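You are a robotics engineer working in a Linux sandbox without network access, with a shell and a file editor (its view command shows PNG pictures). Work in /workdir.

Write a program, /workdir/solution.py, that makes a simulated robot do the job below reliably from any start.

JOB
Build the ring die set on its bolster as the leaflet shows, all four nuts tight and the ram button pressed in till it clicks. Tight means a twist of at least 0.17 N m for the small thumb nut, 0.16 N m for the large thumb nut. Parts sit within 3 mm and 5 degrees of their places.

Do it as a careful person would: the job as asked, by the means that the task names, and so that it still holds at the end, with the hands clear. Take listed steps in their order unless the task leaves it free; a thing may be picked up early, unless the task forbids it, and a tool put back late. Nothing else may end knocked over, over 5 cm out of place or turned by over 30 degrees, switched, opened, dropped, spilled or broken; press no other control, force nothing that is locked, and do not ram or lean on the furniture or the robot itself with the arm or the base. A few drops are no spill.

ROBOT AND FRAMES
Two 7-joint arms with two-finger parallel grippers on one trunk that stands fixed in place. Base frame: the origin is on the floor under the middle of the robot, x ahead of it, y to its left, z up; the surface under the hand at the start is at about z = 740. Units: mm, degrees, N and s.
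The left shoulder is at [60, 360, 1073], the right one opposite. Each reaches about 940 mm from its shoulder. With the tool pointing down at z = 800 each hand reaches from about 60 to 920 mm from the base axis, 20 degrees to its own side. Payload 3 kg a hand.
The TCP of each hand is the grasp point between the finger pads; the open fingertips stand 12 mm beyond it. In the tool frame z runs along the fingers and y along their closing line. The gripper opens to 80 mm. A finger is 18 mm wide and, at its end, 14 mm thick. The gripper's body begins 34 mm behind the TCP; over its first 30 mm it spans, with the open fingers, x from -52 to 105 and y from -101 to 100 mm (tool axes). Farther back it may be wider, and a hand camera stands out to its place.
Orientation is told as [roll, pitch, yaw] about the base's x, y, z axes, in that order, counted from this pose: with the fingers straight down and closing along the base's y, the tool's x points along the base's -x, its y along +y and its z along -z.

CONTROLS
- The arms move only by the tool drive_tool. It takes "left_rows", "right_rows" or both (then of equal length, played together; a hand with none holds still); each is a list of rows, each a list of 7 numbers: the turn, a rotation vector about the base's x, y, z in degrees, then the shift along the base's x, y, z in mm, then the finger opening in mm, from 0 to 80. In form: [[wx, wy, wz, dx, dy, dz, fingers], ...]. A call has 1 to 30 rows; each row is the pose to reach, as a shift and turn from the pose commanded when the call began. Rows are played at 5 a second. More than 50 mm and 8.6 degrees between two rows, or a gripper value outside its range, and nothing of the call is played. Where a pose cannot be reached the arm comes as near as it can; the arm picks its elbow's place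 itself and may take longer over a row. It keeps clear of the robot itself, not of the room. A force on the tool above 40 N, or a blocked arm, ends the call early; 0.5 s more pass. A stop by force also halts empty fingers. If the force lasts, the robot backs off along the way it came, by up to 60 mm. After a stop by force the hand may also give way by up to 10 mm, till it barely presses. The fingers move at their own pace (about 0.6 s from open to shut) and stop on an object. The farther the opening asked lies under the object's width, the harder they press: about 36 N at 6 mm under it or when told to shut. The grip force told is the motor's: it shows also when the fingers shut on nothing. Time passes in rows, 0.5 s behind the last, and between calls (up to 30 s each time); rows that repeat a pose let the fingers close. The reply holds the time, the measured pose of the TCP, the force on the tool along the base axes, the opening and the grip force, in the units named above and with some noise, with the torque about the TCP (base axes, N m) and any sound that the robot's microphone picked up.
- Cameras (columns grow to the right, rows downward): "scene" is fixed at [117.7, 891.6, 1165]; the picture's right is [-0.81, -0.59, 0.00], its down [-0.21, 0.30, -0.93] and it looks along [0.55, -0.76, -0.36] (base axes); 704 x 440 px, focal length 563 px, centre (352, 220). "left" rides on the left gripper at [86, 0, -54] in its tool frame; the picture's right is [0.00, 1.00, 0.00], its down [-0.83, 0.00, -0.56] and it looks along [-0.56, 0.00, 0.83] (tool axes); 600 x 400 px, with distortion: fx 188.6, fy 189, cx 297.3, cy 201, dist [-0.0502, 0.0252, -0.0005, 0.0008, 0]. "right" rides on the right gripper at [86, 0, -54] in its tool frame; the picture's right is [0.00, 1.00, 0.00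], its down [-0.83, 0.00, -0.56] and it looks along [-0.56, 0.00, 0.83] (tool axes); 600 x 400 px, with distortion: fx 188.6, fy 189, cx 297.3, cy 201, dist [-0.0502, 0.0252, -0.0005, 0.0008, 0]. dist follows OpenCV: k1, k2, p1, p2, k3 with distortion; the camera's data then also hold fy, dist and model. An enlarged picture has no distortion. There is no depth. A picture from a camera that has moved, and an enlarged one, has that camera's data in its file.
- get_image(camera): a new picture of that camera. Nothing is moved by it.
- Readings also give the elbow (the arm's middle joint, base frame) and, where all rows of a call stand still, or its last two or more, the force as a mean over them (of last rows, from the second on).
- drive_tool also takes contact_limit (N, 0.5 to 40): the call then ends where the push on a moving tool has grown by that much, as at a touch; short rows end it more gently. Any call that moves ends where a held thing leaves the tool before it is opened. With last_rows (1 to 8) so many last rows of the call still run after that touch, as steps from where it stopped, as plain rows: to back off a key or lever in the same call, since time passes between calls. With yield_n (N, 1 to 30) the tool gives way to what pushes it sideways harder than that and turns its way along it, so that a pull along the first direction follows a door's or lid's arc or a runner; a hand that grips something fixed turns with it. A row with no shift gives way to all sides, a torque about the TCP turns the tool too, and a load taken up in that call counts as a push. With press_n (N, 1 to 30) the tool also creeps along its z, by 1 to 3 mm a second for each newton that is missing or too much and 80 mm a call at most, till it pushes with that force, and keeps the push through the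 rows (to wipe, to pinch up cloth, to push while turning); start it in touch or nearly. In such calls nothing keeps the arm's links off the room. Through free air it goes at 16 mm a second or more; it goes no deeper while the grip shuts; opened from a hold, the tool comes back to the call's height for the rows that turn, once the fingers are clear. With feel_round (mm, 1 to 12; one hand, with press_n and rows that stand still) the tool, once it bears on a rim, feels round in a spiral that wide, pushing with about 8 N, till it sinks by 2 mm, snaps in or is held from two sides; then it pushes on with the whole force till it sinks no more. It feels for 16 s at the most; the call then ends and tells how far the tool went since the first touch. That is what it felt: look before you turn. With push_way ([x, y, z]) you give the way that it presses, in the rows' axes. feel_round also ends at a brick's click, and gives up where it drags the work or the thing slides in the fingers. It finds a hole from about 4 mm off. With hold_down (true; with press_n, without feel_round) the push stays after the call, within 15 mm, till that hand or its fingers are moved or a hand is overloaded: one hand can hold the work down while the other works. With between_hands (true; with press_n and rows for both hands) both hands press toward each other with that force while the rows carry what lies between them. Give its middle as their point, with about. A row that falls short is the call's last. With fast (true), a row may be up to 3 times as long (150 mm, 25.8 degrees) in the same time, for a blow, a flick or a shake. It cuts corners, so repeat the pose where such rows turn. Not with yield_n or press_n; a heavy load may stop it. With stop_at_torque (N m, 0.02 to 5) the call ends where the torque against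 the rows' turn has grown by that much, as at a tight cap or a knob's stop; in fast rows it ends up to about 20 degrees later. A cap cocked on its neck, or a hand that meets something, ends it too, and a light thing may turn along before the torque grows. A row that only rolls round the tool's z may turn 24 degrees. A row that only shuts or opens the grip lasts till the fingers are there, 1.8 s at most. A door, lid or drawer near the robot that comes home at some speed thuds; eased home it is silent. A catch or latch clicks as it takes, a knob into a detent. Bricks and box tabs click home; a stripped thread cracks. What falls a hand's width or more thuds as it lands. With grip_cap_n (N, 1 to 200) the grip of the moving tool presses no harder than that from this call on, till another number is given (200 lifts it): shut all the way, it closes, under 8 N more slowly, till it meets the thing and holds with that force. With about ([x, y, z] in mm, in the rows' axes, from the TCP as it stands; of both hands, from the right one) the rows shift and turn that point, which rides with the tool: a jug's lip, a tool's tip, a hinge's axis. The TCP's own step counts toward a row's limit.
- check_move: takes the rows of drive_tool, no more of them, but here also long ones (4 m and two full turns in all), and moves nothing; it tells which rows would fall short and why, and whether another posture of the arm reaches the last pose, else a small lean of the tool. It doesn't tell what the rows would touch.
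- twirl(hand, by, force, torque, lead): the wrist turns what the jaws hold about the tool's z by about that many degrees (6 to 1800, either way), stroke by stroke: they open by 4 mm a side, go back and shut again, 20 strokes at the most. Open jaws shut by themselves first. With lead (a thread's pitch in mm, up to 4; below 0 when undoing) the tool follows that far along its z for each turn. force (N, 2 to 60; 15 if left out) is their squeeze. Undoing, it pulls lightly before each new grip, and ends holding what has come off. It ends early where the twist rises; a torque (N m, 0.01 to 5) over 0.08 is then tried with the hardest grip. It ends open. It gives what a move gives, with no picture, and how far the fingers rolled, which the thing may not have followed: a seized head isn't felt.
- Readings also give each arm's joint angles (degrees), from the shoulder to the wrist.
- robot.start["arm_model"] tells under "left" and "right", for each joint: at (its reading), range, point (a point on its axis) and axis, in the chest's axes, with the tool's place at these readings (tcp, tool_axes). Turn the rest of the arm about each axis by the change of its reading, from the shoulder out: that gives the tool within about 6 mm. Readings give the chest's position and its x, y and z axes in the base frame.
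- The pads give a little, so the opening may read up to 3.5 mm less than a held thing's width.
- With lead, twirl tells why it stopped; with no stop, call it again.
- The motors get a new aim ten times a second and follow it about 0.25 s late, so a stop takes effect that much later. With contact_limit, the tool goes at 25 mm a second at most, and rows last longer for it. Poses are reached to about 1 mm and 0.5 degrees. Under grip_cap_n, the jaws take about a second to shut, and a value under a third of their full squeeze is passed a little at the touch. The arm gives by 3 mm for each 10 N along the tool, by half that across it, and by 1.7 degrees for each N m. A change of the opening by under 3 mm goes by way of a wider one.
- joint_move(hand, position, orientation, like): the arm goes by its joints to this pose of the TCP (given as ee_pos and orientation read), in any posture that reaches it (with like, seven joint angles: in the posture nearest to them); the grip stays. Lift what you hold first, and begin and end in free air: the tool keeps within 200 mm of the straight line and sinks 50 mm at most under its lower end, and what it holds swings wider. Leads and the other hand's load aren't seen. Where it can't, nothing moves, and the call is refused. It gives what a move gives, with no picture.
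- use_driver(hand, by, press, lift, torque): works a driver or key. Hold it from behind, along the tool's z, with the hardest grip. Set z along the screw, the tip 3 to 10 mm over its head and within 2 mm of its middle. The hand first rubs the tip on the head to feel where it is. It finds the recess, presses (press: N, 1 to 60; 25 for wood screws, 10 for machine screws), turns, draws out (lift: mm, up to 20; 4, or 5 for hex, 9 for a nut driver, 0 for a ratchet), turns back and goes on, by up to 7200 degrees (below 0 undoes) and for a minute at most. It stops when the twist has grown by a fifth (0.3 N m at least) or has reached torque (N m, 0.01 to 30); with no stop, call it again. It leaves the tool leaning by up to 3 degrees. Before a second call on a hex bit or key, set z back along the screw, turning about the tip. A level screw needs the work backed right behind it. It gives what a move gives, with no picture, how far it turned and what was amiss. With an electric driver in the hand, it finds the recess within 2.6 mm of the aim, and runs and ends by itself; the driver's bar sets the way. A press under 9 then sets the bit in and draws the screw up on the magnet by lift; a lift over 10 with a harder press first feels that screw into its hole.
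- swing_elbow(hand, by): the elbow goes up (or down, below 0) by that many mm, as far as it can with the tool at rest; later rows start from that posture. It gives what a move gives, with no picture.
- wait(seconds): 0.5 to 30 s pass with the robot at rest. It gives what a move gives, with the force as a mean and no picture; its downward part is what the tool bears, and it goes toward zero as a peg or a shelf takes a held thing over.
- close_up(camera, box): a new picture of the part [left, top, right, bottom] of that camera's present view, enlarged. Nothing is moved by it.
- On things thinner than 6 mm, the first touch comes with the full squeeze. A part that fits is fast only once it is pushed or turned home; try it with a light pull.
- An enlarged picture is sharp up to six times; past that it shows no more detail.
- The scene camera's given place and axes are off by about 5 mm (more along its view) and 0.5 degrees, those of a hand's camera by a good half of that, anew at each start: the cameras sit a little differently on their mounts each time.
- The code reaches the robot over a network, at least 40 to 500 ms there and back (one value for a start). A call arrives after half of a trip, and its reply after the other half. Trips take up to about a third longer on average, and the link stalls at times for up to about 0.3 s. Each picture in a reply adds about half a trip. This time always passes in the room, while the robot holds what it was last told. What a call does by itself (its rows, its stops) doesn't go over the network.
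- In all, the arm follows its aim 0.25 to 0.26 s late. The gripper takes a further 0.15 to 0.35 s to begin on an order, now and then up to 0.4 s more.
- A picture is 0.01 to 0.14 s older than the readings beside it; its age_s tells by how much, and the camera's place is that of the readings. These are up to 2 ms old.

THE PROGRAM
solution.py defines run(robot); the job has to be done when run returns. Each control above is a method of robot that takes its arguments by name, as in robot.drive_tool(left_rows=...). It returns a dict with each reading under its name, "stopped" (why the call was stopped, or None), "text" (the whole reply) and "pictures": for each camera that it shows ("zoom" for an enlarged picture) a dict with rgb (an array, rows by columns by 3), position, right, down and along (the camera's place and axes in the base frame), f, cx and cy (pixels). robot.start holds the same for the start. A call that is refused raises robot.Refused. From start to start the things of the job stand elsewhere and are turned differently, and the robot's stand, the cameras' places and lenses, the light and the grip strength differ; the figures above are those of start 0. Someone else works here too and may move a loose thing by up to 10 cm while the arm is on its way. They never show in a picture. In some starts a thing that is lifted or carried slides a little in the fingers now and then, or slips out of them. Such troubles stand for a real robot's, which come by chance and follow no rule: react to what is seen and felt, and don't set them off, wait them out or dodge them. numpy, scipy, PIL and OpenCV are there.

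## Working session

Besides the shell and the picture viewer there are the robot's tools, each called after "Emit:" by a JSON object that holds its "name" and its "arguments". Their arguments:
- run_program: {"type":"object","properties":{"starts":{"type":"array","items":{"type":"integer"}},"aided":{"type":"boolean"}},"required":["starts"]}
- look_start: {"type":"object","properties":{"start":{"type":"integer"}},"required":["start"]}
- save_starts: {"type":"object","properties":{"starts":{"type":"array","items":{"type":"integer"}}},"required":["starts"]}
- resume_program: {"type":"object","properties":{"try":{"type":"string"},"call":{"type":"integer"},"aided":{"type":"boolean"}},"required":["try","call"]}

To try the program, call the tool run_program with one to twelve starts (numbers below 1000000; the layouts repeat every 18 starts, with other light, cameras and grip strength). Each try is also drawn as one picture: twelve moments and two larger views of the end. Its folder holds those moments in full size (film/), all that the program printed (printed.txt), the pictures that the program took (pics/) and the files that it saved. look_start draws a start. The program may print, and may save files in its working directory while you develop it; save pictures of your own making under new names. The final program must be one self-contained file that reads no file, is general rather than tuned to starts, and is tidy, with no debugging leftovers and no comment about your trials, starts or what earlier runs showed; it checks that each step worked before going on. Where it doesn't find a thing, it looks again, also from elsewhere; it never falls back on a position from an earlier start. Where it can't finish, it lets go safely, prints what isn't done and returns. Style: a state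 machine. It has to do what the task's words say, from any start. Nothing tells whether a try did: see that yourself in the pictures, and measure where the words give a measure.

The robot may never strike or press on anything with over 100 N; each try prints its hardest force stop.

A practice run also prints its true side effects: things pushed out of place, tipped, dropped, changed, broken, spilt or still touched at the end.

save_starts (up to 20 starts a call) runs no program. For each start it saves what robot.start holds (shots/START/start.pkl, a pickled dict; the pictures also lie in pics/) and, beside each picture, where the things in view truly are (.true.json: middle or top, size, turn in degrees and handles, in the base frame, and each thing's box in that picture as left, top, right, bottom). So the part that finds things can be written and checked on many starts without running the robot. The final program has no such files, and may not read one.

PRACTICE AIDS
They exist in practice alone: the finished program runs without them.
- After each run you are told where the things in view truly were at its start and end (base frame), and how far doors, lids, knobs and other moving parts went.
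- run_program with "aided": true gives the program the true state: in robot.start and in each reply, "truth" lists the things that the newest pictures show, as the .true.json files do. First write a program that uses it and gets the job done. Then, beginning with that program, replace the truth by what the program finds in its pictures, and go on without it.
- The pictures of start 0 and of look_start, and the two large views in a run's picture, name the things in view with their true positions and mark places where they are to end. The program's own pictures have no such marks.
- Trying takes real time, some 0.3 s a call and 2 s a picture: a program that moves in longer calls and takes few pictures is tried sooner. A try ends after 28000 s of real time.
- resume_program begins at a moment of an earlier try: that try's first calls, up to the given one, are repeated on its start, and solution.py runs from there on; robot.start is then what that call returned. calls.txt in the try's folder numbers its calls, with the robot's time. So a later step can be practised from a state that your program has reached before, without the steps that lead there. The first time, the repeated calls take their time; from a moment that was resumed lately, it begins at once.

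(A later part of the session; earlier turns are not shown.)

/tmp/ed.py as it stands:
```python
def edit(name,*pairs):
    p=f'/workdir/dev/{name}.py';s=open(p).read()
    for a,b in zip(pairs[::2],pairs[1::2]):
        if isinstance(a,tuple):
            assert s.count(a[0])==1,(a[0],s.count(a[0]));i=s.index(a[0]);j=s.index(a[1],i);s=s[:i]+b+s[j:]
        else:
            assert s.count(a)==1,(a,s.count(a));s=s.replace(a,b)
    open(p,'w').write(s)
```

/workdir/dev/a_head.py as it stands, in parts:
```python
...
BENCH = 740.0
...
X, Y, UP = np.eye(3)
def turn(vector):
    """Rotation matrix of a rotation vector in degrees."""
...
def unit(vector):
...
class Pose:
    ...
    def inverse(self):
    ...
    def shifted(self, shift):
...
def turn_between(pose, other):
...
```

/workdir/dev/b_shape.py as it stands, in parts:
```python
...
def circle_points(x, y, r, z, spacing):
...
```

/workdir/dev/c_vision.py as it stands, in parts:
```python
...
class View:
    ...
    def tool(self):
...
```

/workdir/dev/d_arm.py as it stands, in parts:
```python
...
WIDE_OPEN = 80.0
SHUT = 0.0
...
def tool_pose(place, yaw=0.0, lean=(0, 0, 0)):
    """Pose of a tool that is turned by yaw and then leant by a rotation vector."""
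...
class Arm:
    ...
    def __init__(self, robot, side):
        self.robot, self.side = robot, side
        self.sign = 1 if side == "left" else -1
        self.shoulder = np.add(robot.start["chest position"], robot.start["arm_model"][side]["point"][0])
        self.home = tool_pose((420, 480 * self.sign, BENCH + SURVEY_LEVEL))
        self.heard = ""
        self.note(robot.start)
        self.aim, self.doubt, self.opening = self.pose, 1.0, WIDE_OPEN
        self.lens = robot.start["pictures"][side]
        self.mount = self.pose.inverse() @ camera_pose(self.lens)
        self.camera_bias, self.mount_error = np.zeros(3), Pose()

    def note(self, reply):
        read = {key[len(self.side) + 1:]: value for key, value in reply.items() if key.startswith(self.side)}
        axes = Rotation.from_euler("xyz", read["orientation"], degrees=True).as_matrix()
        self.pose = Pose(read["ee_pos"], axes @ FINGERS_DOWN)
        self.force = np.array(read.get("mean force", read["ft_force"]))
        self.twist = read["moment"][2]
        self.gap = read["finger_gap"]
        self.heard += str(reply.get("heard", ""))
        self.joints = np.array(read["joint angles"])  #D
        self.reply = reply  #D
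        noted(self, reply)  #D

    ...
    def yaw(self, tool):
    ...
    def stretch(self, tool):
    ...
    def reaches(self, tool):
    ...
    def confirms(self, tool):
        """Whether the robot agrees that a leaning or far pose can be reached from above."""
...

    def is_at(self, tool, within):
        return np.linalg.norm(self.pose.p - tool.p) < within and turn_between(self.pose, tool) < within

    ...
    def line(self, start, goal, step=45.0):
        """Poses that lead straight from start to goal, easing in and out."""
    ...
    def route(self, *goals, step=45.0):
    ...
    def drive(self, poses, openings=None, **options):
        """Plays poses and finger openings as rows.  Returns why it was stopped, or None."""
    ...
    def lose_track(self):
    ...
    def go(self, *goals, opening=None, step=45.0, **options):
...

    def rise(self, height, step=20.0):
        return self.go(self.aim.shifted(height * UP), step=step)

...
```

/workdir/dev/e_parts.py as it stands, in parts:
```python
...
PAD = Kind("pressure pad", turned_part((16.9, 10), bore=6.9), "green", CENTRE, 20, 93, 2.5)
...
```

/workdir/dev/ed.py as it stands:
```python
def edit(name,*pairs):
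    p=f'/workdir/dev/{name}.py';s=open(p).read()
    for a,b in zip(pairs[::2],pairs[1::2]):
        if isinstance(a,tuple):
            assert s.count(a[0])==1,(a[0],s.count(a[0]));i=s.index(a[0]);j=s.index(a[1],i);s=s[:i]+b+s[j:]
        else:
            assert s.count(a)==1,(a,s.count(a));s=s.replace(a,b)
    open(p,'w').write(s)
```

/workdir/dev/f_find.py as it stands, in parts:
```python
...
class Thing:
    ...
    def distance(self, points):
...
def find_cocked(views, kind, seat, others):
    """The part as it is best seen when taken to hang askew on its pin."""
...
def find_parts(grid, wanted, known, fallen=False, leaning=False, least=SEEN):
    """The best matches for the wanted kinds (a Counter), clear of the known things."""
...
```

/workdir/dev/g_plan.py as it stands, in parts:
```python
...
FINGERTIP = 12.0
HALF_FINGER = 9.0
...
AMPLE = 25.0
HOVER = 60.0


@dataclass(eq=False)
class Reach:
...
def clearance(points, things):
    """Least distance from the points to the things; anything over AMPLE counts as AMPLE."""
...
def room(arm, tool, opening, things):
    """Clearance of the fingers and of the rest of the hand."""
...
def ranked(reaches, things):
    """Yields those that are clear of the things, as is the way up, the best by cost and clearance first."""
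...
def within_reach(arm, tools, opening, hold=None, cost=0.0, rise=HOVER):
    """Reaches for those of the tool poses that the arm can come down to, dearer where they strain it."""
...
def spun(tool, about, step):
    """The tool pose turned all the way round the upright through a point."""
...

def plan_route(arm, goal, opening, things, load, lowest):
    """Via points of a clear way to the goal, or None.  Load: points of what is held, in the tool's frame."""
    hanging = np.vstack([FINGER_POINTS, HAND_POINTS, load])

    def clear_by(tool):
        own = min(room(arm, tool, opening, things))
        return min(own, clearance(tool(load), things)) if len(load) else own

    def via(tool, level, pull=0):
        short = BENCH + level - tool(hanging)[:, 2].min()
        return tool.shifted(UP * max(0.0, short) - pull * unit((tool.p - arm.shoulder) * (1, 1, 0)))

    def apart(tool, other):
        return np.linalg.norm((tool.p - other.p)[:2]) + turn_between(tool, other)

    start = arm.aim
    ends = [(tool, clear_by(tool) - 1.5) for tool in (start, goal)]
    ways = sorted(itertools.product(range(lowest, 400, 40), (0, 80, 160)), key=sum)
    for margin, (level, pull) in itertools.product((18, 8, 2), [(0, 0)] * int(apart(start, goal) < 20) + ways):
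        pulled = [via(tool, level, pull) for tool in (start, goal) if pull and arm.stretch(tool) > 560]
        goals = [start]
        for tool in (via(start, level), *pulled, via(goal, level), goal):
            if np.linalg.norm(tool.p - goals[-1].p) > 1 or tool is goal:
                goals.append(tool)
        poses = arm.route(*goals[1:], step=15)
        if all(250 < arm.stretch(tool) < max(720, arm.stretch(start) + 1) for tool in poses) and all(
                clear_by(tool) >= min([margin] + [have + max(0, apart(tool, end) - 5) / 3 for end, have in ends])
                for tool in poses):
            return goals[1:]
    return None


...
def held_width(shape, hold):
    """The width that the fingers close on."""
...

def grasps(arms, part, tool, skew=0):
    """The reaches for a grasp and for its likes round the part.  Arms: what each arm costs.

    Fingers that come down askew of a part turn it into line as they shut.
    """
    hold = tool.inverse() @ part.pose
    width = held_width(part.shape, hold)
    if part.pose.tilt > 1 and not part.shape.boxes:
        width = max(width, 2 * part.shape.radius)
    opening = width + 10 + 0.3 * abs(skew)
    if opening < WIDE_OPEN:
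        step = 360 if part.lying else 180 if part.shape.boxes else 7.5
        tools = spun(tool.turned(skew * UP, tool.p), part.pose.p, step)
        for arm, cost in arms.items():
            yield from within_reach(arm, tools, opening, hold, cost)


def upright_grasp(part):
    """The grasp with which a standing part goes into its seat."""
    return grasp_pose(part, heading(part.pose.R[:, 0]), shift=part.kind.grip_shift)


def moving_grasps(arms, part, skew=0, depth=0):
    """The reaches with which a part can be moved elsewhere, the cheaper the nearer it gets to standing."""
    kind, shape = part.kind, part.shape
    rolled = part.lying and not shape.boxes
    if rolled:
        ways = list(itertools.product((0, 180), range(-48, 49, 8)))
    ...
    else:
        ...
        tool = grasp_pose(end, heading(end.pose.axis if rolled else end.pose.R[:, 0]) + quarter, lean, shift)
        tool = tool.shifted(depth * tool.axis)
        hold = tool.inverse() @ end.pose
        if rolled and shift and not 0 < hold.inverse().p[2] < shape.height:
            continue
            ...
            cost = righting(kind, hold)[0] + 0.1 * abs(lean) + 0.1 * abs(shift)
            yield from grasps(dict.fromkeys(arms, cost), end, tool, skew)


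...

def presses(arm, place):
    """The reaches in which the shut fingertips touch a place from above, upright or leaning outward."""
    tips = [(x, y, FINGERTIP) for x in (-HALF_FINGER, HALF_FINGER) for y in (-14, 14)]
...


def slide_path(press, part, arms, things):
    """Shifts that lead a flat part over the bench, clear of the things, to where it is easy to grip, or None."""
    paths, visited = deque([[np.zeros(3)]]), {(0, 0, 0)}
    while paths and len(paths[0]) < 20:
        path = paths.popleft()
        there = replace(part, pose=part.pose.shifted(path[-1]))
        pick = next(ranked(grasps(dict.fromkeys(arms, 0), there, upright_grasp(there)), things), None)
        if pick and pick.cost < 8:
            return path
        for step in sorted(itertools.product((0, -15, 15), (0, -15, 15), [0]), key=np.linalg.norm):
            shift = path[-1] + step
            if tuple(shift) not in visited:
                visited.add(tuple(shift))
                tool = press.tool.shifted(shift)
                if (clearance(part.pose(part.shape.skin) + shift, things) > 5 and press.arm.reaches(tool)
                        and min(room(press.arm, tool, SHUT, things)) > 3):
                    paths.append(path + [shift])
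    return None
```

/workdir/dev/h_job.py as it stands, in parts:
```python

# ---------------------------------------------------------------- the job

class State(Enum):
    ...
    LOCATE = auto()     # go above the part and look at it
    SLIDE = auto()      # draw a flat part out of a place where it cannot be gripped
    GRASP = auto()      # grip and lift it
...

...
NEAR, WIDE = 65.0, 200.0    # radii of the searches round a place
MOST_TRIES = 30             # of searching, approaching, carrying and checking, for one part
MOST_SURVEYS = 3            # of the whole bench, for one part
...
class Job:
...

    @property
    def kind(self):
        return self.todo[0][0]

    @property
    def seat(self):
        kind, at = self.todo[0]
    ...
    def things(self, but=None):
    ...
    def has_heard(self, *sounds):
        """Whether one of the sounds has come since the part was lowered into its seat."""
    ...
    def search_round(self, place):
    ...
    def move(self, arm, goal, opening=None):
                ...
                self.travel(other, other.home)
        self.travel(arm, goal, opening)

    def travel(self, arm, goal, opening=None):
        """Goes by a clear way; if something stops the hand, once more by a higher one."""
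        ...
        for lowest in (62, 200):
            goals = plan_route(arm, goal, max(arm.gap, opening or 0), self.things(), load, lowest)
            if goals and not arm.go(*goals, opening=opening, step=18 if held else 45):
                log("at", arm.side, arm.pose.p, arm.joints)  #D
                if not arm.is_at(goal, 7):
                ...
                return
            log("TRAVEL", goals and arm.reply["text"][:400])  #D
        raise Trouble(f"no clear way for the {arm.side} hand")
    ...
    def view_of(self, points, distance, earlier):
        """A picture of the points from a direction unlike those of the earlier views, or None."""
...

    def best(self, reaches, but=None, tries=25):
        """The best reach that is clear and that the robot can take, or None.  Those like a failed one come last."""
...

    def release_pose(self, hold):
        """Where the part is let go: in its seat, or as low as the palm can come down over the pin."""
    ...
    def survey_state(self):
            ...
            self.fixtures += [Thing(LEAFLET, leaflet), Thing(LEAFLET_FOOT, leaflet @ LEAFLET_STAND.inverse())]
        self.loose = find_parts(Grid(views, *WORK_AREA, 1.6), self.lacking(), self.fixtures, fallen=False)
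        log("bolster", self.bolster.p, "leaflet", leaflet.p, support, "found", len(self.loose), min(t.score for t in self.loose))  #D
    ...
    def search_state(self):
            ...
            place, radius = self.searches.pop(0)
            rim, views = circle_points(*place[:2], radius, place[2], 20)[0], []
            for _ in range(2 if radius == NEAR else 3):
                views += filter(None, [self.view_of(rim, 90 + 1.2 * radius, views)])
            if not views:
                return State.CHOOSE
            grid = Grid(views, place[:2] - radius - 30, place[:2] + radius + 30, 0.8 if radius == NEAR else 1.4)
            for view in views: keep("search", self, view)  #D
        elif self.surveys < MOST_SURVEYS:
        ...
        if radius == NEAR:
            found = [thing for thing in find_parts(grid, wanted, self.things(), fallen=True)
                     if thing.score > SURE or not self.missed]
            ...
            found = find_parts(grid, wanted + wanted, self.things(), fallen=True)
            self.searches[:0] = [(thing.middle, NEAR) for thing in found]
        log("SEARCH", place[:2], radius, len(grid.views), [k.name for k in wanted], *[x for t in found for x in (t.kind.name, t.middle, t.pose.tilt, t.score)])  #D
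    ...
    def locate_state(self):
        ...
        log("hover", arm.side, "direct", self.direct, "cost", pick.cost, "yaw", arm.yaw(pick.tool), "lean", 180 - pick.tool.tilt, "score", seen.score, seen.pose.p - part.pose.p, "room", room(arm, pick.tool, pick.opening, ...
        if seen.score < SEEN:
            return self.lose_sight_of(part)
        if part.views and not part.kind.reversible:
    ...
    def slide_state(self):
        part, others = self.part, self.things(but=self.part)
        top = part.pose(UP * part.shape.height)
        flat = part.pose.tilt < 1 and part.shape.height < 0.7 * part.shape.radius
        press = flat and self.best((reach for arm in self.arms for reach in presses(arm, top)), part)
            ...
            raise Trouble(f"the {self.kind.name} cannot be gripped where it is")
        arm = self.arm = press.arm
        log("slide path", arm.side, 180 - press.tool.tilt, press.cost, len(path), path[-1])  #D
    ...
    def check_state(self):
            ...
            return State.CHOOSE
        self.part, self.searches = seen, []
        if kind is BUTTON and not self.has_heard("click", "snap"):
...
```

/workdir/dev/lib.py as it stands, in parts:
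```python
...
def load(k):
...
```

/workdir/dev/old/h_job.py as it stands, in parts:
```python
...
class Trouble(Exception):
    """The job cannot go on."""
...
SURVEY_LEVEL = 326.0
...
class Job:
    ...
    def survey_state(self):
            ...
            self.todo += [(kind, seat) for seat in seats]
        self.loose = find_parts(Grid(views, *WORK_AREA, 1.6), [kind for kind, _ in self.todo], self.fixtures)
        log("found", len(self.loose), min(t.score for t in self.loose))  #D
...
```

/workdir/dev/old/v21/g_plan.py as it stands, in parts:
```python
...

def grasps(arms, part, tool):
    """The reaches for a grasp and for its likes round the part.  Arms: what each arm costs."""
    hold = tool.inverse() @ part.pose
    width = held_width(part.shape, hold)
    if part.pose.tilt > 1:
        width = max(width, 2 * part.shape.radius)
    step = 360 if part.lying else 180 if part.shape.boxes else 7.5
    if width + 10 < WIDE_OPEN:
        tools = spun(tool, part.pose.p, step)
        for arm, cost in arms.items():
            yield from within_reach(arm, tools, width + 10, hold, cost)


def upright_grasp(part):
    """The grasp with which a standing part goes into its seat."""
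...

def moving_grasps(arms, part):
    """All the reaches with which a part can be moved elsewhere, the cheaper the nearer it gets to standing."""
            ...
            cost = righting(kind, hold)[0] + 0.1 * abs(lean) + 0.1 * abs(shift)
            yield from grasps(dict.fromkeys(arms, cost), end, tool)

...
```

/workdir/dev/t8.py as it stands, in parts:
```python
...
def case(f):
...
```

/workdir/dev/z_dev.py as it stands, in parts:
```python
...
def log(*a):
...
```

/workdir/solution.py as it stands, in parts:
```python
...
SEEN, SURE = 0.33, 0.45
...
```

```bash
cd /workdir/dev; pkill -f /tmp/b.py; cat > /tmp/b.py <<'E'
from t8 import *
for name in sys.argv[1:]:
    job,R,k,n=case(f'/tmp/fail_{name}.pkl');part=job.part;things=job.things(part)
    rs=list(moving_grasps(job.arms,part));print(name,part.kind.name,job.bolster.inverse()(part.middle),len(rs))
    rs=rs[::max(1,len(rs)//700)]
    sc=[(min(min(room(r.arm,r.tool.shifted(z*UP),r.opening,things)) for z in (0,40)),i) for i,r in enumerate(rs)]
    for s,i in sorted(sc)[::-1][:3]:
        r=rs[i];print('  ',round(s,1),r.arm.side,round(r.arm.yaw(r.tool)),round(180-r.tool.tilt),round(r.opening),[(t.kind.name if t.kind else 'fix',np.round(x,1)) for t in things if min(x:=room(r.arm,r.tool,r.opening,[t]))<4], np.round(room(r.arm,r.tool.shifted(40*UP),r.opening,things),1))
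E
./r /tmp/b.py 2_24 1_15 2_42 2_27 r_199 1_6 2_59 r_198 r_202 r_213
```

```text
2_24 small thumb nut [-82.3 -20.6   6. ] 1276
   0.5 right -6 5 34 [('fix', array([0.6, 3.6])), ('die spring', array([0.5, 4.8]))] [ 8.6 25. ]
   0.5 left -6 5 34 [('fix', array([0.6, 3.6])), ('die spring', array([0.5, 4.8]))] [ 8.6 25. ]
   0.5 right 174 5 34 [('fix', array([0.6, 6.6])), ('die spring', array([0.5, 4.8]))] [8.6 6.6]
1_15 small thumb nut [-89.2 -34.3  11.6] 126
   -6.9 left -111 0 34 [('fix', array([-6.9, -6. ]))] [25. -6.]
   -6.9 right 69 0 34 [('fix', array([-6.9, -6. ]))] [25. -6.]
   -7.0 left -111 25 34 [('fix', array([-7. , -6.8])), ('core rod', array([25. ,  3.4]))] [24.1 -6.8]
2_42 large thumb nut [-29.  103.7  15.4] 168
   -3.9 left -73 25 41 [('fix', array([-3.9, 12.3])), ('die plate', array([25. , -0.9]))] [23.4  0.4]
   -4.2 left -73 10 41 [('fix', array([-3.3,  0.4])), ('guide bush', array([25. , -1.3])), ('die plate', array([25. , -4.2])), ('stop collar', array([25. , -2.6])), ('top plate', array([25. ,  0.7]))] [23.1 -3.5]
   -4.4 left -73 30 41 [('fix', array([-4.4,  2.1])), ('fix', array([25. ,  2.1])), ('fix', array([25. ,  2.1])), ('core rod', array([25. ,  2.1])), ('pressure pad', array([25. ,  2.1])), ('lower punch', array([25. ,  2.1])), ('clamp strap', array([25. ,  2.1])), ('small thumb nut', array([25. ,  2.1])), ('small thumb nut', array([25. ,  2.1])), ('die spring', array([25. ,  2.1])), ('die spring', array([25. ,  2.1])), ('guide bush', array([25. ,  2.1])), ('guide bush', array([25. ,  2.1])), ('die plate', array([25. ,  2.1])), ('ring die', array([25. ,  2.1])), ('stop collar', array([25. ,  2.1])), ('stop collar', array([25. ,  2.1])), ('top plate', array([25. ,  2.1])), ('large thumb nut', array([19.4,  2.1])), ('ram button', array([25. ,  2.1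])), ('holder', array([25. ,  2.1])), ('upper punch', array([25. ,  2.1]))] [23.2  5.3]
2_27 ram button [ 46.9 -31.8  27.3] 1272
   -4.7 right 149 10 35 [('fix', array([-3.1,  3. ])), ('clamp strap', array([-2.9, 22.6])), ('small thumb nut', array([-0.8,  9. ])), ('guide bush', array([7.3, 2.8])), ('die plate', array([-3. , -4.7])), ('ring die', array([25. , -4.4])), ('stop collar', array([12.2, -2.6])), ('top plate', array([25. , -4.6])), ('large thumb nut', array([25. ,  0.2]))] [-4.6 -4.4]
   -4.7 left -211 10 35 [('fix', array([-3.1,  3. ])), ('clamp strap', array([-2.9, 22.6])), ('small thumb nut', array([-0.8,  9. ])), ('guide bush', array([7.3, 2.8])), ('die plate', array([-3. , -4.7])), ('ring die', array([25. , -4.4])), ('stop collar', array([12.2, -2.6])), ('top plate', array([25. , -4.6])), ('large thumb nut', array([25. ,  0.2]))] [-4.6 -4.4]
   -4.8 right -31 10 35 [('fix', array([-3.1,  3. ])), ('clamp strap', array([-2.9, 22.6])), ('small thumb nut', array([-0.8,  9. ])), ('guide bush', array([7.3, 2.8])), ('die plate', array([-3. , -4.7])), ('ring die', array([25. ,  3.7])), ('stop collar', array([12.2, -2.6])), ('top plate', array([25. , -4.8])), ('large thumb nut', array([25. ,  0.2])), ('upper punch', array([25. , -3.8]))] [-4.6 -4.4]
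r_199 stop collar [-42.4 -47.3  37.5] 1656
   -1.7 right 30 45 40 [('clamp strap', array([-1.1, 12.3])), ('small thumb nut', array([-1.7, 12.3])), ('die spring', array([ 2.1, 12.3])), ('die plate', array([-1. , 12.3]))] [ 2.6 25. ]
   -1.7 left 30 45 40 [('clamp strap', array([-1.1, 12.3])), ('small thumb nut', array([-1.7, 12.3])), ('die spring', array([ 2.1, 12.3])), ('die plate', array([-1. , 12.3]))] [ 2.6 25. ]
   -1.7 right 210 45 40 [('clamp strap', array([-1.1, 25. ])), ('small thumb nut', array([-1.7, 25. ])), ('die spring', array([ 2.1, 25. ])), ('die plate', array([-1. , 17.6]))] [ 2.6 25. ]
1_6 large thumb nut [ 58.  -37.3  35.4] 134
   -3.4 left -21 0 41 [('fix', array([3.4, 8.9])), ('core rod', array([25. ,  3.6])), ('lower punch', array([25. ,  2.5])), ('clamp strap', array([-2.1, 23.4])), ('small thumb nut', array([3.2, 8.2])), ('die plate', array([ 5.5, -2.4])), ('ring die', array([25. , -3.4])), ('top plate', array([25. , -3.4]))] [ 3.9 -2. ]
   -4.2 left -201 10 41 [('fix', array([ 1.9, 12.9])), ('clamp strap', array([-1.4, 24.6])), ('die plate', array([10.8,  2.3])), ('ring die', array([25.,  3.])), ('top plate', array([25. , -4.2]))] [4.2 0.9]
   -4.8 left -21 5 41 [('fix', array([2.6, 0.1])), ('clamp strap', array([-2.7, 21.6])), ('small thumb nut', array([1.1, 6.4])), ('die plate', array([ 2.7, -4.6])), ('ring die', array([25. , -4.7])), ('stop collar', array([21.8, -0.9])), ('top plate', array([25. , -4.8]))] [ 4.5 -4.4]
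2_59 large thumb nut [ 44.3 -81.7  29.1] 810
   -2.2 right 102 40 41 [('top plate', array([25.,  4.]))] [-2.2 17.2]
   -2.3 right 102 15 41 [('die plate', array([7.3, 0.1])), ('top plate', array([25. , -2.3]))] [-1.9  1.1]
   -2.4 right 102 35 41 [('top plate', array([25.,  2.]))] [-2.4 14.3]
r_198 clamp strap [-1.6  0.6 54.9] 246
   20.6 right 180 31 44 [] [20.8 25. ]
   20.6 left -180 31 44 [] [20.8 25. ]
   20.6 right 0 31 44 [] [20.8 25. ]
r_202 ring die [-0.6 -0.6 85.7] 479
   15.6 right 180 35 52 [] [25. 25.]
   15.6 left -180 35 52 [] [25. 25.]
   15.6 right 0 35 52 [] [25. 25.]
r_213 guide bush [ 37.7 -55.9  33.8] 127
   1.4 right 127 10 40 [('fix', array([1.4, 5.2])), ('die spring', array([ 3.8, 10. ]))] [4.7 6.1]
   1.4 right -53 10 40 [('fix', array([1.4, 5.2])), ('core rod', array([25. ,  3.2])), ('die spring', array([ 3.8, 10. ]))] [4.7 7.3]
   1.4 left -53 10 40 [('fix', array([1.4, 5.2])), ('core rod', array([25. ,  3.2])), ('die spring', array([ 3.8, 10. ]))] [4.7 7.3]
```

```bash
cd /workdir/dev; cat > /tmp/a.py <<'E'
from ed import edit
edit('g_plan',
('def grasps(arms','def upright_grasp'),
'''def grasps(arms, part, tool):
    """The reaches for a grasp and for its likes round the part.  Arms: what each arm costs."""
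    hold = tool.inverse() @ part.pose
    width = held_width(part.shape, hold)
    if part.pose.tilt > 1 and not part.shape.boxes:
        width = max(width, 2 * part.shape.radius)
    step = 360 if part.lying else 180 if part.shape.boxes else 7.5
    if width + 10 < WIDE_OPEN:
        tools = spun(tool, part.pose.p, step)
        for arm, cost in arms.items():
            yield from within_reach(arm, tools, width + 10, hold, cost)


''',
'def moving_grasps(arms, part, skew=0, depth=0):','def moving_grasps(arms, part):',
'''        tool = tool.shifted(depth * tool.axis)
''','',
'end, tool, skew)','end, tool)',
('def presses(','    return None\n') if False else 'def presses(arm, place):','def presses(arm, part):',
('''    """The reaches in which the shut''','''def slide_path'''),
'''    """The reaches in which the shut fingertips touch the top of a part, upright or leaning."""
    skin = part.pose(part.shape.skin)
    top = skin[skin[:, 2] > skin[:, 2].max() - 1]
    tips = [(x, y, FINGERTIP) for x in (-HALF_FINGER, HALF_FINGER) for y in (-14, 14)]
    leans = [(0, 0), *itertools.product((15, 25, 35, 50), range(-150, 181, 30))]
    for (lean, aside), yaw in itertools.product(leans, range(0, 360, 15)):
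        bearing = arm.bearing(part.middle)
        tool = tool_pose((0, 0, 0), bearing + yaw, turn(UP * (bearing + aside)) @ Y * -lean)
        corners = tool(tips)
        touch = corners[corners[:, 2] < corners[:, 2].min() + 0.5].mean(0)
        place = top.mean(0) - 0.5 * np.std(top[:, :2], 0).min() * unit(tool.axis * (1, 1, 0))
        yield from within_reach(arm, [tool.shifted(place - touch)], SHUT, cost=0.2 * lean + 0.01 * abs(aside))


''')
s=open('/workdir/dev/g_plan.py').read()
s=s[:s.index('def slide_path')]+'''def slide_path(press, part, arms, things):
    """Shifts that lead a part, clear of the things, to where it is easy to grip or else has most room."""
    skin = part.pose(part.shape.skin)
    upper = skin[skin[:, 2] > skin[:, 2].min() + 5]
    low = skin - UP * (skin[:, 2].min() - BENCH)
    least_gap = min(4.0, clearance(upper, things)) - 0.5
    least_room = min(3.0, *room(press.arm, press.tool, SHUT, things))
    paths, visited, roomiest = deque([[np.zeros(3)]]), {(0, 0, 0)}, (-np.inf, None)
    while paths and len(paths[0]) < 20:
        path = paths.popleft()
        if part.pose.tilt < 1:
            there = replace(part, pose=part.pose.shifted(path[-1]))
            pick = next(ranked(grasps(dict.fromkeys(arms, 0), there, upright_grasp(there)), things), None)
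            if pick and pick.cost < 8:
                return path
        if len(path) > 1:
            roomiest = max(roomiest, (clearance(low + path[-1], things), path), key=lambda entry: entry[0])
        for step in sorted(itertools.product((0, -15, 15), (0, -15, 15), [0]), key=np.linalg.norm):
            shift = path[-1] + step
            if tuple(shift) not in visited:
                visited.add(tuple(shift))
                tool = press.tool.shifted(shift)
                if (clearance(upper + shift, things) > least_gap and press.arm.reaches(tool)
                        and min(room(press.arm, tool, SHUT, things)) >= least_room):
                    paths.append(path + [shift])
    return roomiest[1]
'''
open('/workdir/dev/g_plan.py','w').write(s)
E
./r /tmp/a.py; cat > /tmp/b.py <<'E'
from t8 import *
for f in sorted(glob.glob('/tmp/fail_*.pkl'))[int(sys.argv[1])::2]:
    job,R,k,n=case(f);part=job.part;t0=time.time();out=[]
    if part.kind is PAD and part.lying or part.shape.boxes: continue
    others=job.things(part);path=None
    for i,press in enumerate(itertools.islice(ranked((r for a in job.arms for r in presses(a,part)),others),6)):
        path=slide_path(press,part,job.arms,others);out.append(f'{press.arm.side} lean {180-press.tool.tilt:.0f} cost {press.cost:.0f} {path and path[-1]}')
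        if path: break
    print(f[10:-4],part.kind.name,round(part.pose.tilt),job.bolster.inverse()(part.middle),len(out),out[-1:],'%.0fs'%(time.time()-t0))
E
(./r /tmp/b.py 0 > /tmp/o1.txt 2>&1 &); ./r /tmp/b.py 1 > /tmp/o2.txt 2>&1; while pgrep -f /tmp/b.py >/dev/null; do sleep 2; done; cat /tmp/o1.txt /tmp/o2.txt | sort
```

```text
1_13 small thumb nut 50 [-30.1 -28.3  31.6] 1 ['right lean 25 cost 9 [-90.  15.   0.]'] 29s
1_15 small thumb nut 50 [-89.2 -34.3  11.6] 1 ['left lean 0 cost 0 [-30.   0.   0.]'] 8s
1_2 guide bush 107 [-50.8  41.2  33.8] 1 ['right lean 15 cost 5 [-60.   0.   0.]'] 14s
1_21 guide bush 180 [28.9 43.1 30.3] 1 ['left lean 35 cost 18 [30. 90.  0.]'] 27s
1_3 pressure pad 0 [-11.3 -27.5  25. ] 1 ['left lean 50 cost 27 [-75. -15.   0.]'] 43s
1_43 ring die 180 [-36.9 -37.6  30.1] 1 ['left lean 35 cost 13 [-75. -75.   0.]'] 50s
1_48 lower punch 99 [   5.9 -200.2   13.7] 1 ['right lean 0 cost 0 [-60. -75.   0.]'] 9s
1_54 small thumb nut 180 [ 26.2 -44.3  26. ] 3 ['left lean 25 cost 31 [15.  0.  0.]'] 27s
1_57 small thumb nut 90 [-13.3 -30.9  32. ] 1 ['right lean 35 cost 18 [-15.   0.   0.]'] 31s
1_59 large thumb nut 90 [-36.7 -35.1  35.4] 1 ['right lean 50 cost 24 [-75.   0.   0.]'] 55s
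1_6 large thumb nut 90 [ 58.  -37.3  35.4] 1 ['right lean 50 cost 26 [  0. -90.   0.]'] 27s
1_62 guide bush 180 [-27.1 -37.1  30.3] 1 ['right lean 35 cost 17 [-75. -75.   0.]'] 39s
2_24 small thumb nut 180 [-82.3 -20.6   6. ] 1 ['left lean 0 cost 14 [-60. -30.   0.]'] 37s
2_27 ram button 180 [ 46.9 -31.8  27.3] 1 ['right lean 50 cost 42 [60.  0.  0.]'] 56s
2_42 large thumb nut 90 [-29.  103.7  15.4] 1 ['right lean 35 cost 9 [-15.  30.   0.]'] 25s
2_46 small thumb nut 50 [-10.   40.3  31.6] 1 ['left lean 50 cost 36 [-105.   15.    0.]'] 40s
2_53 upper punch 180 [-82.2 -58.9  13.7] 1 ['left lean 15 cost 3 [-30.   0.   0.]'] 15s
2_57 ram button 180 [ 55.5 -28.2  27.3] 1 ['right lean 35 cost 17 [   0. -105.    0.]'] 35s
2_59 large thumb nut 0 [ 44.3 -81.7  29.1] 1 ['right lean 50 cost 19 [  0. -45.   0.]'] 44s
2_61 lower punch 99 [46.4 51.4 33.7] 1 ['left lean 0 cost 3 [90. 15.  0.]'] 5s
r_199 stop collar 0 [-42.4 -47.3  37.5] 1 ['left lean 35 cost 12 [-30.   0.   0.]'] 47s
r_202 ring die 16 [-0.6 -0.6 85.7] 6 ['right lean 0 cost 3 None'] 3s
r_213 guide bush 107 [ 37.7 -55.9  33.8] 1 ['right lean 35 cost 9 [ 60. -60.   0.]'] 22s
```

```bash
cd /workdir/runs; grep -E "^at " 021_start213/log.txt | head -22 | cut -c1-90; python3 -c "
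import pickle;s=pickle.load(open('../shots/0/start.pkl','rb'));print([k for k in s])"
```

```text
at right [420.2 -480.4 1066.0] [-7.2 -30.0 -10.6 148.7 -6.0 61.0 -13.5]
at left [441.0 500.0 1066.4] [-3.3 -25.4 -15.8 144.5 -7.7 60.3 -13.8]
at left [440.0 299.6 1065.5] [7.2 -28.5 1.7 148.0 1.0 60.5 8.2]
at left [439.8 100.1 1065.2] [15.6 -15.3 17.9 135.5 5.4 59.1 30.1]
at left [589.6 100.0 1065.1] [11.7 7.8 15.1 109.9 -2.3 62.7 27.7]
at left [589.3 300.3 1066.1] [1.0 -2.2 5.3 121.9 0.20 60.3 6.2]
at left [589.8 500.1 1066.1] [-9.1 0.40 -5.7 118.8 0.10 60.8 -14.9]
at left [760.1 500.1 1066.1] [-8.4 26.9 -4.1 83.2 3.5 64.2 -13.2]
at left [759.4 300.3 1065.5] [5.0 24.4 0.00 87.2 -0.50 62.5 5.3]
at left [759.4 99.7 1066.9] [18.5 34.4 3.4 71.1 -4.3 69.0 22.7]
at left [419.9 480.3 1065.5] [-2.1 -30.5 -15.3 148.7 -8.8 61.3 -11.1]
at right [440.6 -500.7 1065.9] [-7.4 -25.0 -12.1 144.6 -5.9 60.1 -15.4]
at right [439.0 -299.7 1066.1] [3.5 -28.8 5.2 148.1 2.8 60.6 6.7]
at right [440.6 -98.8 1066.4] [11.7 -15.4 21.6 135.1 6.5 59.4 29.3]
at right [589.7 -99.8 1066.1] [7.9 7.9 19.1 109.7 -2.9 62.8 28.2]
at right [590.2 -299.6 1066.2] [-2.7 -2.1 9.1 121.7 0.40 60.3 6.2]
at right [590.6 -499.0 1066.2] [-12.5 0.50 -2.1 118.7 0.00 60.8 -14.7]
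at right [761.0 -500.1 1066.3] [-10.9 27.1 -0.90 82.8 1.8 64.4 -12.1]
at right [759.7 -299.4 1066.2] [2.6 24.5 3.0 86.9 -2.0 62.9 6.3]
at right [759.5 -100.2 1065.5] [16.6 34.6 6.1 71.0 -5.9 69.2 23.5]
at right [566.8 -2.9 1034.3] [20.1 14.7 16.3 105.5 -4.4 60.4 2.8]
at right [616.9 9.3 961.6] [14.1 28.8 22.7 97.3 -13.1 56.4 -59.0]
['stopped', 'text', 'time', 'left_ee_pos', 'left_orientation', 'left_ft_force', 'left_moment', 'left_finger_gap', 'left_finger_force', 'left_joint angles', 'left_elbow', 'right_ee_pos', 'right_orientation', 'right_ft_force', 'right_moment', 'right_finger_gap', 'right_finger_force', 'right_joint angles', 'right_elbow', 'chest position', 'chest axes', 'pictures', 'arm_model']
```

View /workdir/start0/pics/000_scene.png

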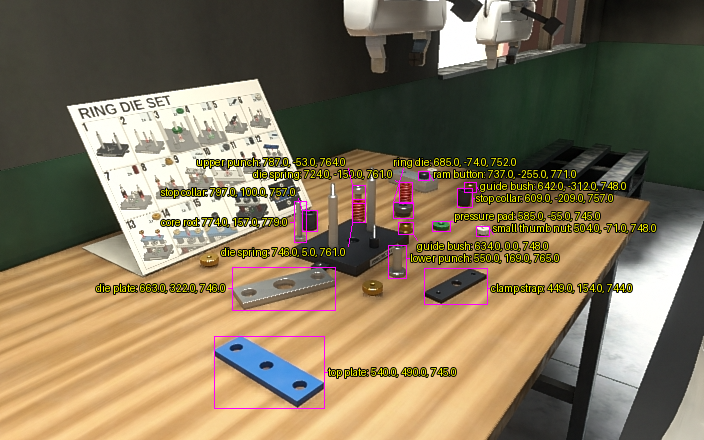

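```bash
cd /workdir/dev; cat > /tmp/a.py <<'E'
from ed import edit
edit('d_arm',
'tool_pose((420, 480 * self.sign, BENCH + SURVEY_LEVEL))','tool_pose((660, 540 * self.sign, BENCH + SURVEY_LEVEL))',
'''        self.note(robot.start)
''','''        self.note(robot.start)
        self.easy_posture = self.joints
''',
'''        self.heard += str(reply.get("heard", ""))
        self.joints = np.array(read["joint angles"])  #D
''','''        self.joints = np.array(read["joint angles"])
        self.heard += str(reply.get("heard", ""))
''',
'''    def is_at(self''','''    @property
    def wound_up(self):
        """Whether the shoulder's joints have turned against each other so far that they cut the reach."""
        return np.abs(self.joints[[0, 2]]).max() > 90

    def is_at(self''',
'''    def rise(self''','''    def unwind(self):
        """Goes back to an easy posture, with the tool at home."""
        with suppress(self.robot.Refused):
            self.note(self.robot.joint_move(hand=self.side, position=self.home.p.tolist(), orientation=[0, 0, 0],
                                            like=self.easy_posture.tolist()))
            self.lose_track()
        log("UNWOUND", self.side, self.joints, self.pose.p, self.reply["text"][:150])  #D

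    def rise(self''')
edit('g_plan',
('def plan_route(','''    hanging ='''),
'''def plan_route(arm, goal, opening, things, load, lowest):
    """Poses along a clear way to the goal, or None.  Load: points of what is held, in the tool's frame."""
''',
('''    start = arm.aim
    ends =''','''# ------------------------------------------------------------'''),
'''    def free(tool, margin):
        needed = min([margin] + [have + max(0, apart(tool, end) - 5) / 3 for end, have in ends])
        return 250 < arm.stretch(tool) < max(720, arm.stretch(start) + 1) and clear_by(tool) >= needed

    def sag(tool, margin):
        most = min(tool(hanging)[:, 2].min() - BENCH - lowest, tool.p[2] - min(start.p[2], goal.p[2]))
        drops = itertools.takewhile(lambda drop: free(tool.shifted(-drop * UP), margin), np.arange(12, most + 1, 12))
        return max(drops, default=0)

    def carried_low(vias, margin):
        """The way through the via points, nowhere higher than need be."""
        track = vias[:1] + [tool for pair in itertools.pairwise(vias) for tool in arm.line(*pair, CARRY_STEP)]
        sags, steps = np.array([sag(tool, margin) for tool in track], float), np.arange(len(track))
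        sags[[0, -1]] = np.minimum(sags[[0, -1]], (vias[0].p[2] - start.p[2], vias[-1].p[2] - goal.p[2]))
        sags = (sags + 0.8 * CARRY_STEP * np.abs(steps - steps[:, None])).min(1)
        track = [tool.shifted(-drop * UP) for tool, drop in zip(track, sags)]
        return arm.line(start, track[0], CARRY_STEP) + track[1:] + arm.line(track[-1], goal, CARRY_STEP)

    start = arm.aim
    ends = [(tool, clear_by(tool) - 1.5) for tool in (start, goal)]
    ways = sorted(itertools.product(range(lowest, 400, 40), (0, 80, 160)), key=sum)
    for margin, (level, pull) in itertools.product((18, 8, 2), [(0, 0)] * int(apart(start, goal) < 20) + ways):
        pulled = [via(tool, level, pull) for tool in (start, goal) if pull and arm.stretch(tool) > 560]
        vias, goals = [via(start, level), *pulled, via(goal, level)], [start]
        for tool in (*vias, goal):
            if np.linalg.norm(tool.p - goals[-1].p) > 1 or tool is goal:
                goals.append(tool)
        if all(free(tool, margin) for tool in arm.route(*goals[1:], step=15)):
            return carried_low(vias, margin) if len(load) else arm.route(*goals[1:])
    return None


''',
'HOVER = 60.0\n','HOVER = 60.0\nCARRY_STEP = 18.0\n',
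'''        if len(path) > 1:
''','''        elif roomiest[0] >= AMPLE:
            break
        if len(path) > 1:
''')
edit('h_job',
'MOST_TRIES = 30 ','MOST_TRIES = 60 ',
'''        self.travel(arm, goal, opening)

''','''        for _ in range(2):
            if arm.wound_up:
                self.travel(arm, arm.home)
                arm.unwind()
            self.travel(arm, goal, opening)
            if not arm.wound_up or self.hold is not None:
                break

''',
'''            goals = plan_route(arm, goal, max(arm.gap, opening or 0), self.things(), load, lowest)
            if goals and not arm.go(*goals, opening=opening, step=18 if held else 45):
''','''            poses = plan_route(arm, goal, max(arm.gap, opening or 0), self.things(), load, lowest)
            if poses and not arm.drive(poses + [goal], opening):
''',
'log("TRAVEL", goals and','log("TRAVEL", poses and',
('''    def best(self''','''    def release_pose'''),
'''    def choices(self, reaches, but=None, tries=25):
        """The reaches that are clear and that the robot can take, best first.  Those like a failed one come last."""
        def failures(tool):
            return sum(np.linalg.norm((tool.p - other.p)[:2]) < 15 and turn_between(tool, other) < 20
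                       for other in self.missed)

        clear = ranked((replace(reach, cost=reach.cost + 20 * failures(reach.tool)) for reach in reaches),
                       self.things(but))
        return (reach for reach in itertools.islice(clear, tries) if reach.arm.confirms(reach.tool))

    def best(self, reaches, but=None, tries=25):
        return next(self.choices(reaches, but, tries), None)

''',
'self.fixtures, fallen=False)','self.fixtures)',
('''            rim, views = circle_points''','''            if not views:'''),
'''            rim, views = circle_points(*place[:2], radius, place[2], 20)[0], []
            if radius == NEAR:
                tops = [thing.top for thing in self.things() if thing.shape.boxes and thing.distance(rim).min() < 90]
                rim = np.vstack([rim, rim + UP * min(130, max(tops, default=0) + 20)])
            for _ in range(2 if radius == NEAR else 3):
                views += filter(None, [self.view_of(rim, 90 + 1.2 * radius, views)])
''',
('''            found = [thing for thing in find_parts''','''            self.searches[:0]'''),
'''            found = find_parts(grid, wanted, self.things(), True, True, SURE if self.missed else SEEN)
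            self.loose += [replace(thing, views=grid.views) for thing in found]
        else:
            found = find_parts(grid, wanted + wanted + wanted, self.things(), True, False, HINTED)
''',
('''        top = part.pose(UP * part.shape.height)
        flat =''','''        arm = self.arm = press.arm'''),
'''        for press in self.choices((reach for arm in self.arms for reach in presses(arm, part)), part, tries=40):
            if path := slide_path(press, part, self.arms, others):
                break
        else:
            raise Trouble(f"the {self.kind.name} cannot be gripped where it is")
''',
('''        if seen.score < SEEN:
            self.fastened = False''','''        self.part, self.searches = seen, []'''),
'''        if seen.score < (SEEN if self.has_heard("click", "snap") else SURE):
            self.fastened = False
            cocked = find_cocked(views, kind, seat, self.things())
            log("cocked", cocked.score, cocked.pose.tilt, cocked.pose.p - seat.p)  #D
            if cocked.score > PLAIN and cocked.pose.tilt > 4:
                self.loose.append(cocked)
            elif not self.searches:
                self.search_round(seat.p)
            return State.CHOOSE
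''',
'SLIDE = auto()      # draw a flat part out','SLIDE = auto()      # draw a part out')
E
./r /tmp/a.py; grep -n "plan_route" *.py; sed -n '/def check_state/,/def retake_state/p' h_job.py
```

```text
g_plan.py:90:def plan_route(arm, goal, opening, things, load, lowest):
h_job.py:123:            poses = plan_route(arm, goal, max(arm.gap, opening or 0), self.things(), load, lowest)
x_drop.py:9:        goals = plan_route(arm, goal, arm.gap, self.things(), self.hold(self.kind.shape.skin), 62)
    def check_state(self):
        kind, seat = self.kind, self.seat
        skin = seat(kind.shape.skin)
        points = np.vstack([skin - 6 * UP, skin + UP * (kind.entry + 4 - kind.level)])
        views = [self.arm.look(points)]
        seen = find_on_pin(views, kind, seat, self.things())
        while (seen.score < SURE or seen.pose.level > kind.level + 2.2) and len(views) < 3 and (
                view := self.view_of(points, 190, views)):
            log("CHECK AGAIN", seen.score, seen.pose.p - seat.p)  #D
            views.append(view)
            seen = find_on_pin(views, kind, seat, self.things())
            if kind is BUTTON and seen.score > SURE:
                break
        for view in views: keep("placed", self, view)  #D
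        log("placed", seen.score, seen.pose.p - seat.p, self.arm.heard)  #D
        if seen.score < (SEEN if self.has_heard("click", "snap") else SURE):
            self.fastened = False
            cocked = find_cocked(views, kind, seat, self.things())
            log("cocked", cocked.score, cocked.pose.tilt, cocked.pose.p - seat.p)  #D
            if cocked.score > PLAIN and cocked.pose.tilt > 4:
                self.loose.append(cocked)
            elif not self.searches:
                self.search_round(seat.p)
            return State.CHOOSE
        self.part, self.searches = seen, []
        if kind is BUTTON and not self.has_heard("click", "snap"):
            return State.PRESS
        if seen.pose.level > kind.level + 2.2 or (kind.pitch and not self.fastened):
            return State.RETAKE
        if self.has_heard("crack"):
            raise Trouble(f"the {kind.name} has cracked")
        self.built.append(Thing(kind.shape, seat, kind))
        del self.todo[0]
        self.fastened, self.missed, self.tries, self.surveys = False, [], 0, 0
        return State.CHOOSE

    def retake_state(self):
```

```bash
cd /workdir/dev; ls; wc -l a_head.py b_shape.py c_vision.py d_arm.py e_parts.py f_find.py g_plan.py h_job.py z_dev.py x_drop.py; cat build.sh
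```

```text
a_head.py
b_shape.py
bol.pkl
build.sh
c_vision.py
cal0.pkl
d_arm.py
e_parts.py
ed.py
f_find.py
g_plan.py
h_job.py
kv.py
lay0.pkl
lay1.pkl
lay10.pkl
lay11.pkl
lay12.pkl
lay13.pkl
lay14.pkl
lay15.pkl
lay16.pkl
lay17.pkl
lay2.pkl
lay3.pkl
lay4.pkl
lay5.pkl
lay6.pkl
lay7.pkl
lay8.pkl
lay9.pkl
layout0.pkl
layout1.pkl
layout10.pkl
layout11.pkl
layout12.pkl
layout13.pkl
layout14.pkl
layout15.pkl
layout16.pkl
layout17.pkl
layout2.pkl
layout3.pkl
layout4.pkl
layout5.pkl
layout6.pkl
layout7.pkl
layout8.pkl
layout9.pkl
lib.py
m1.py
m2.py
m3.py
m4.py
m5.py
meas.py
old
r
sol_013.txt
t1.py
t2.py
t3.py
t4.py
t5.py
t6.py
t7.py
t8.py
t9.py
t_bol.py
tri.py
x_collect.py
x_drop.py
z_dev.py
   87 a_head.py
  144 b_shape.py
  209 c_vision.py
  218 d_arm.py
   83 e_parts.py
  215 f_find.py
  266 g_plan.py
  633 h_job.py
   26 z_dev.py
   51 x_drop.py
 1932 total
cd /workdir/dev; cat a_head.py b_shape.py c_vision.py d_arm.py e_parts.py f_find.py g_plan.py h_job.py z_dev.py $1 > ../solution.py; python3 -m py_compile ../solution.py
```

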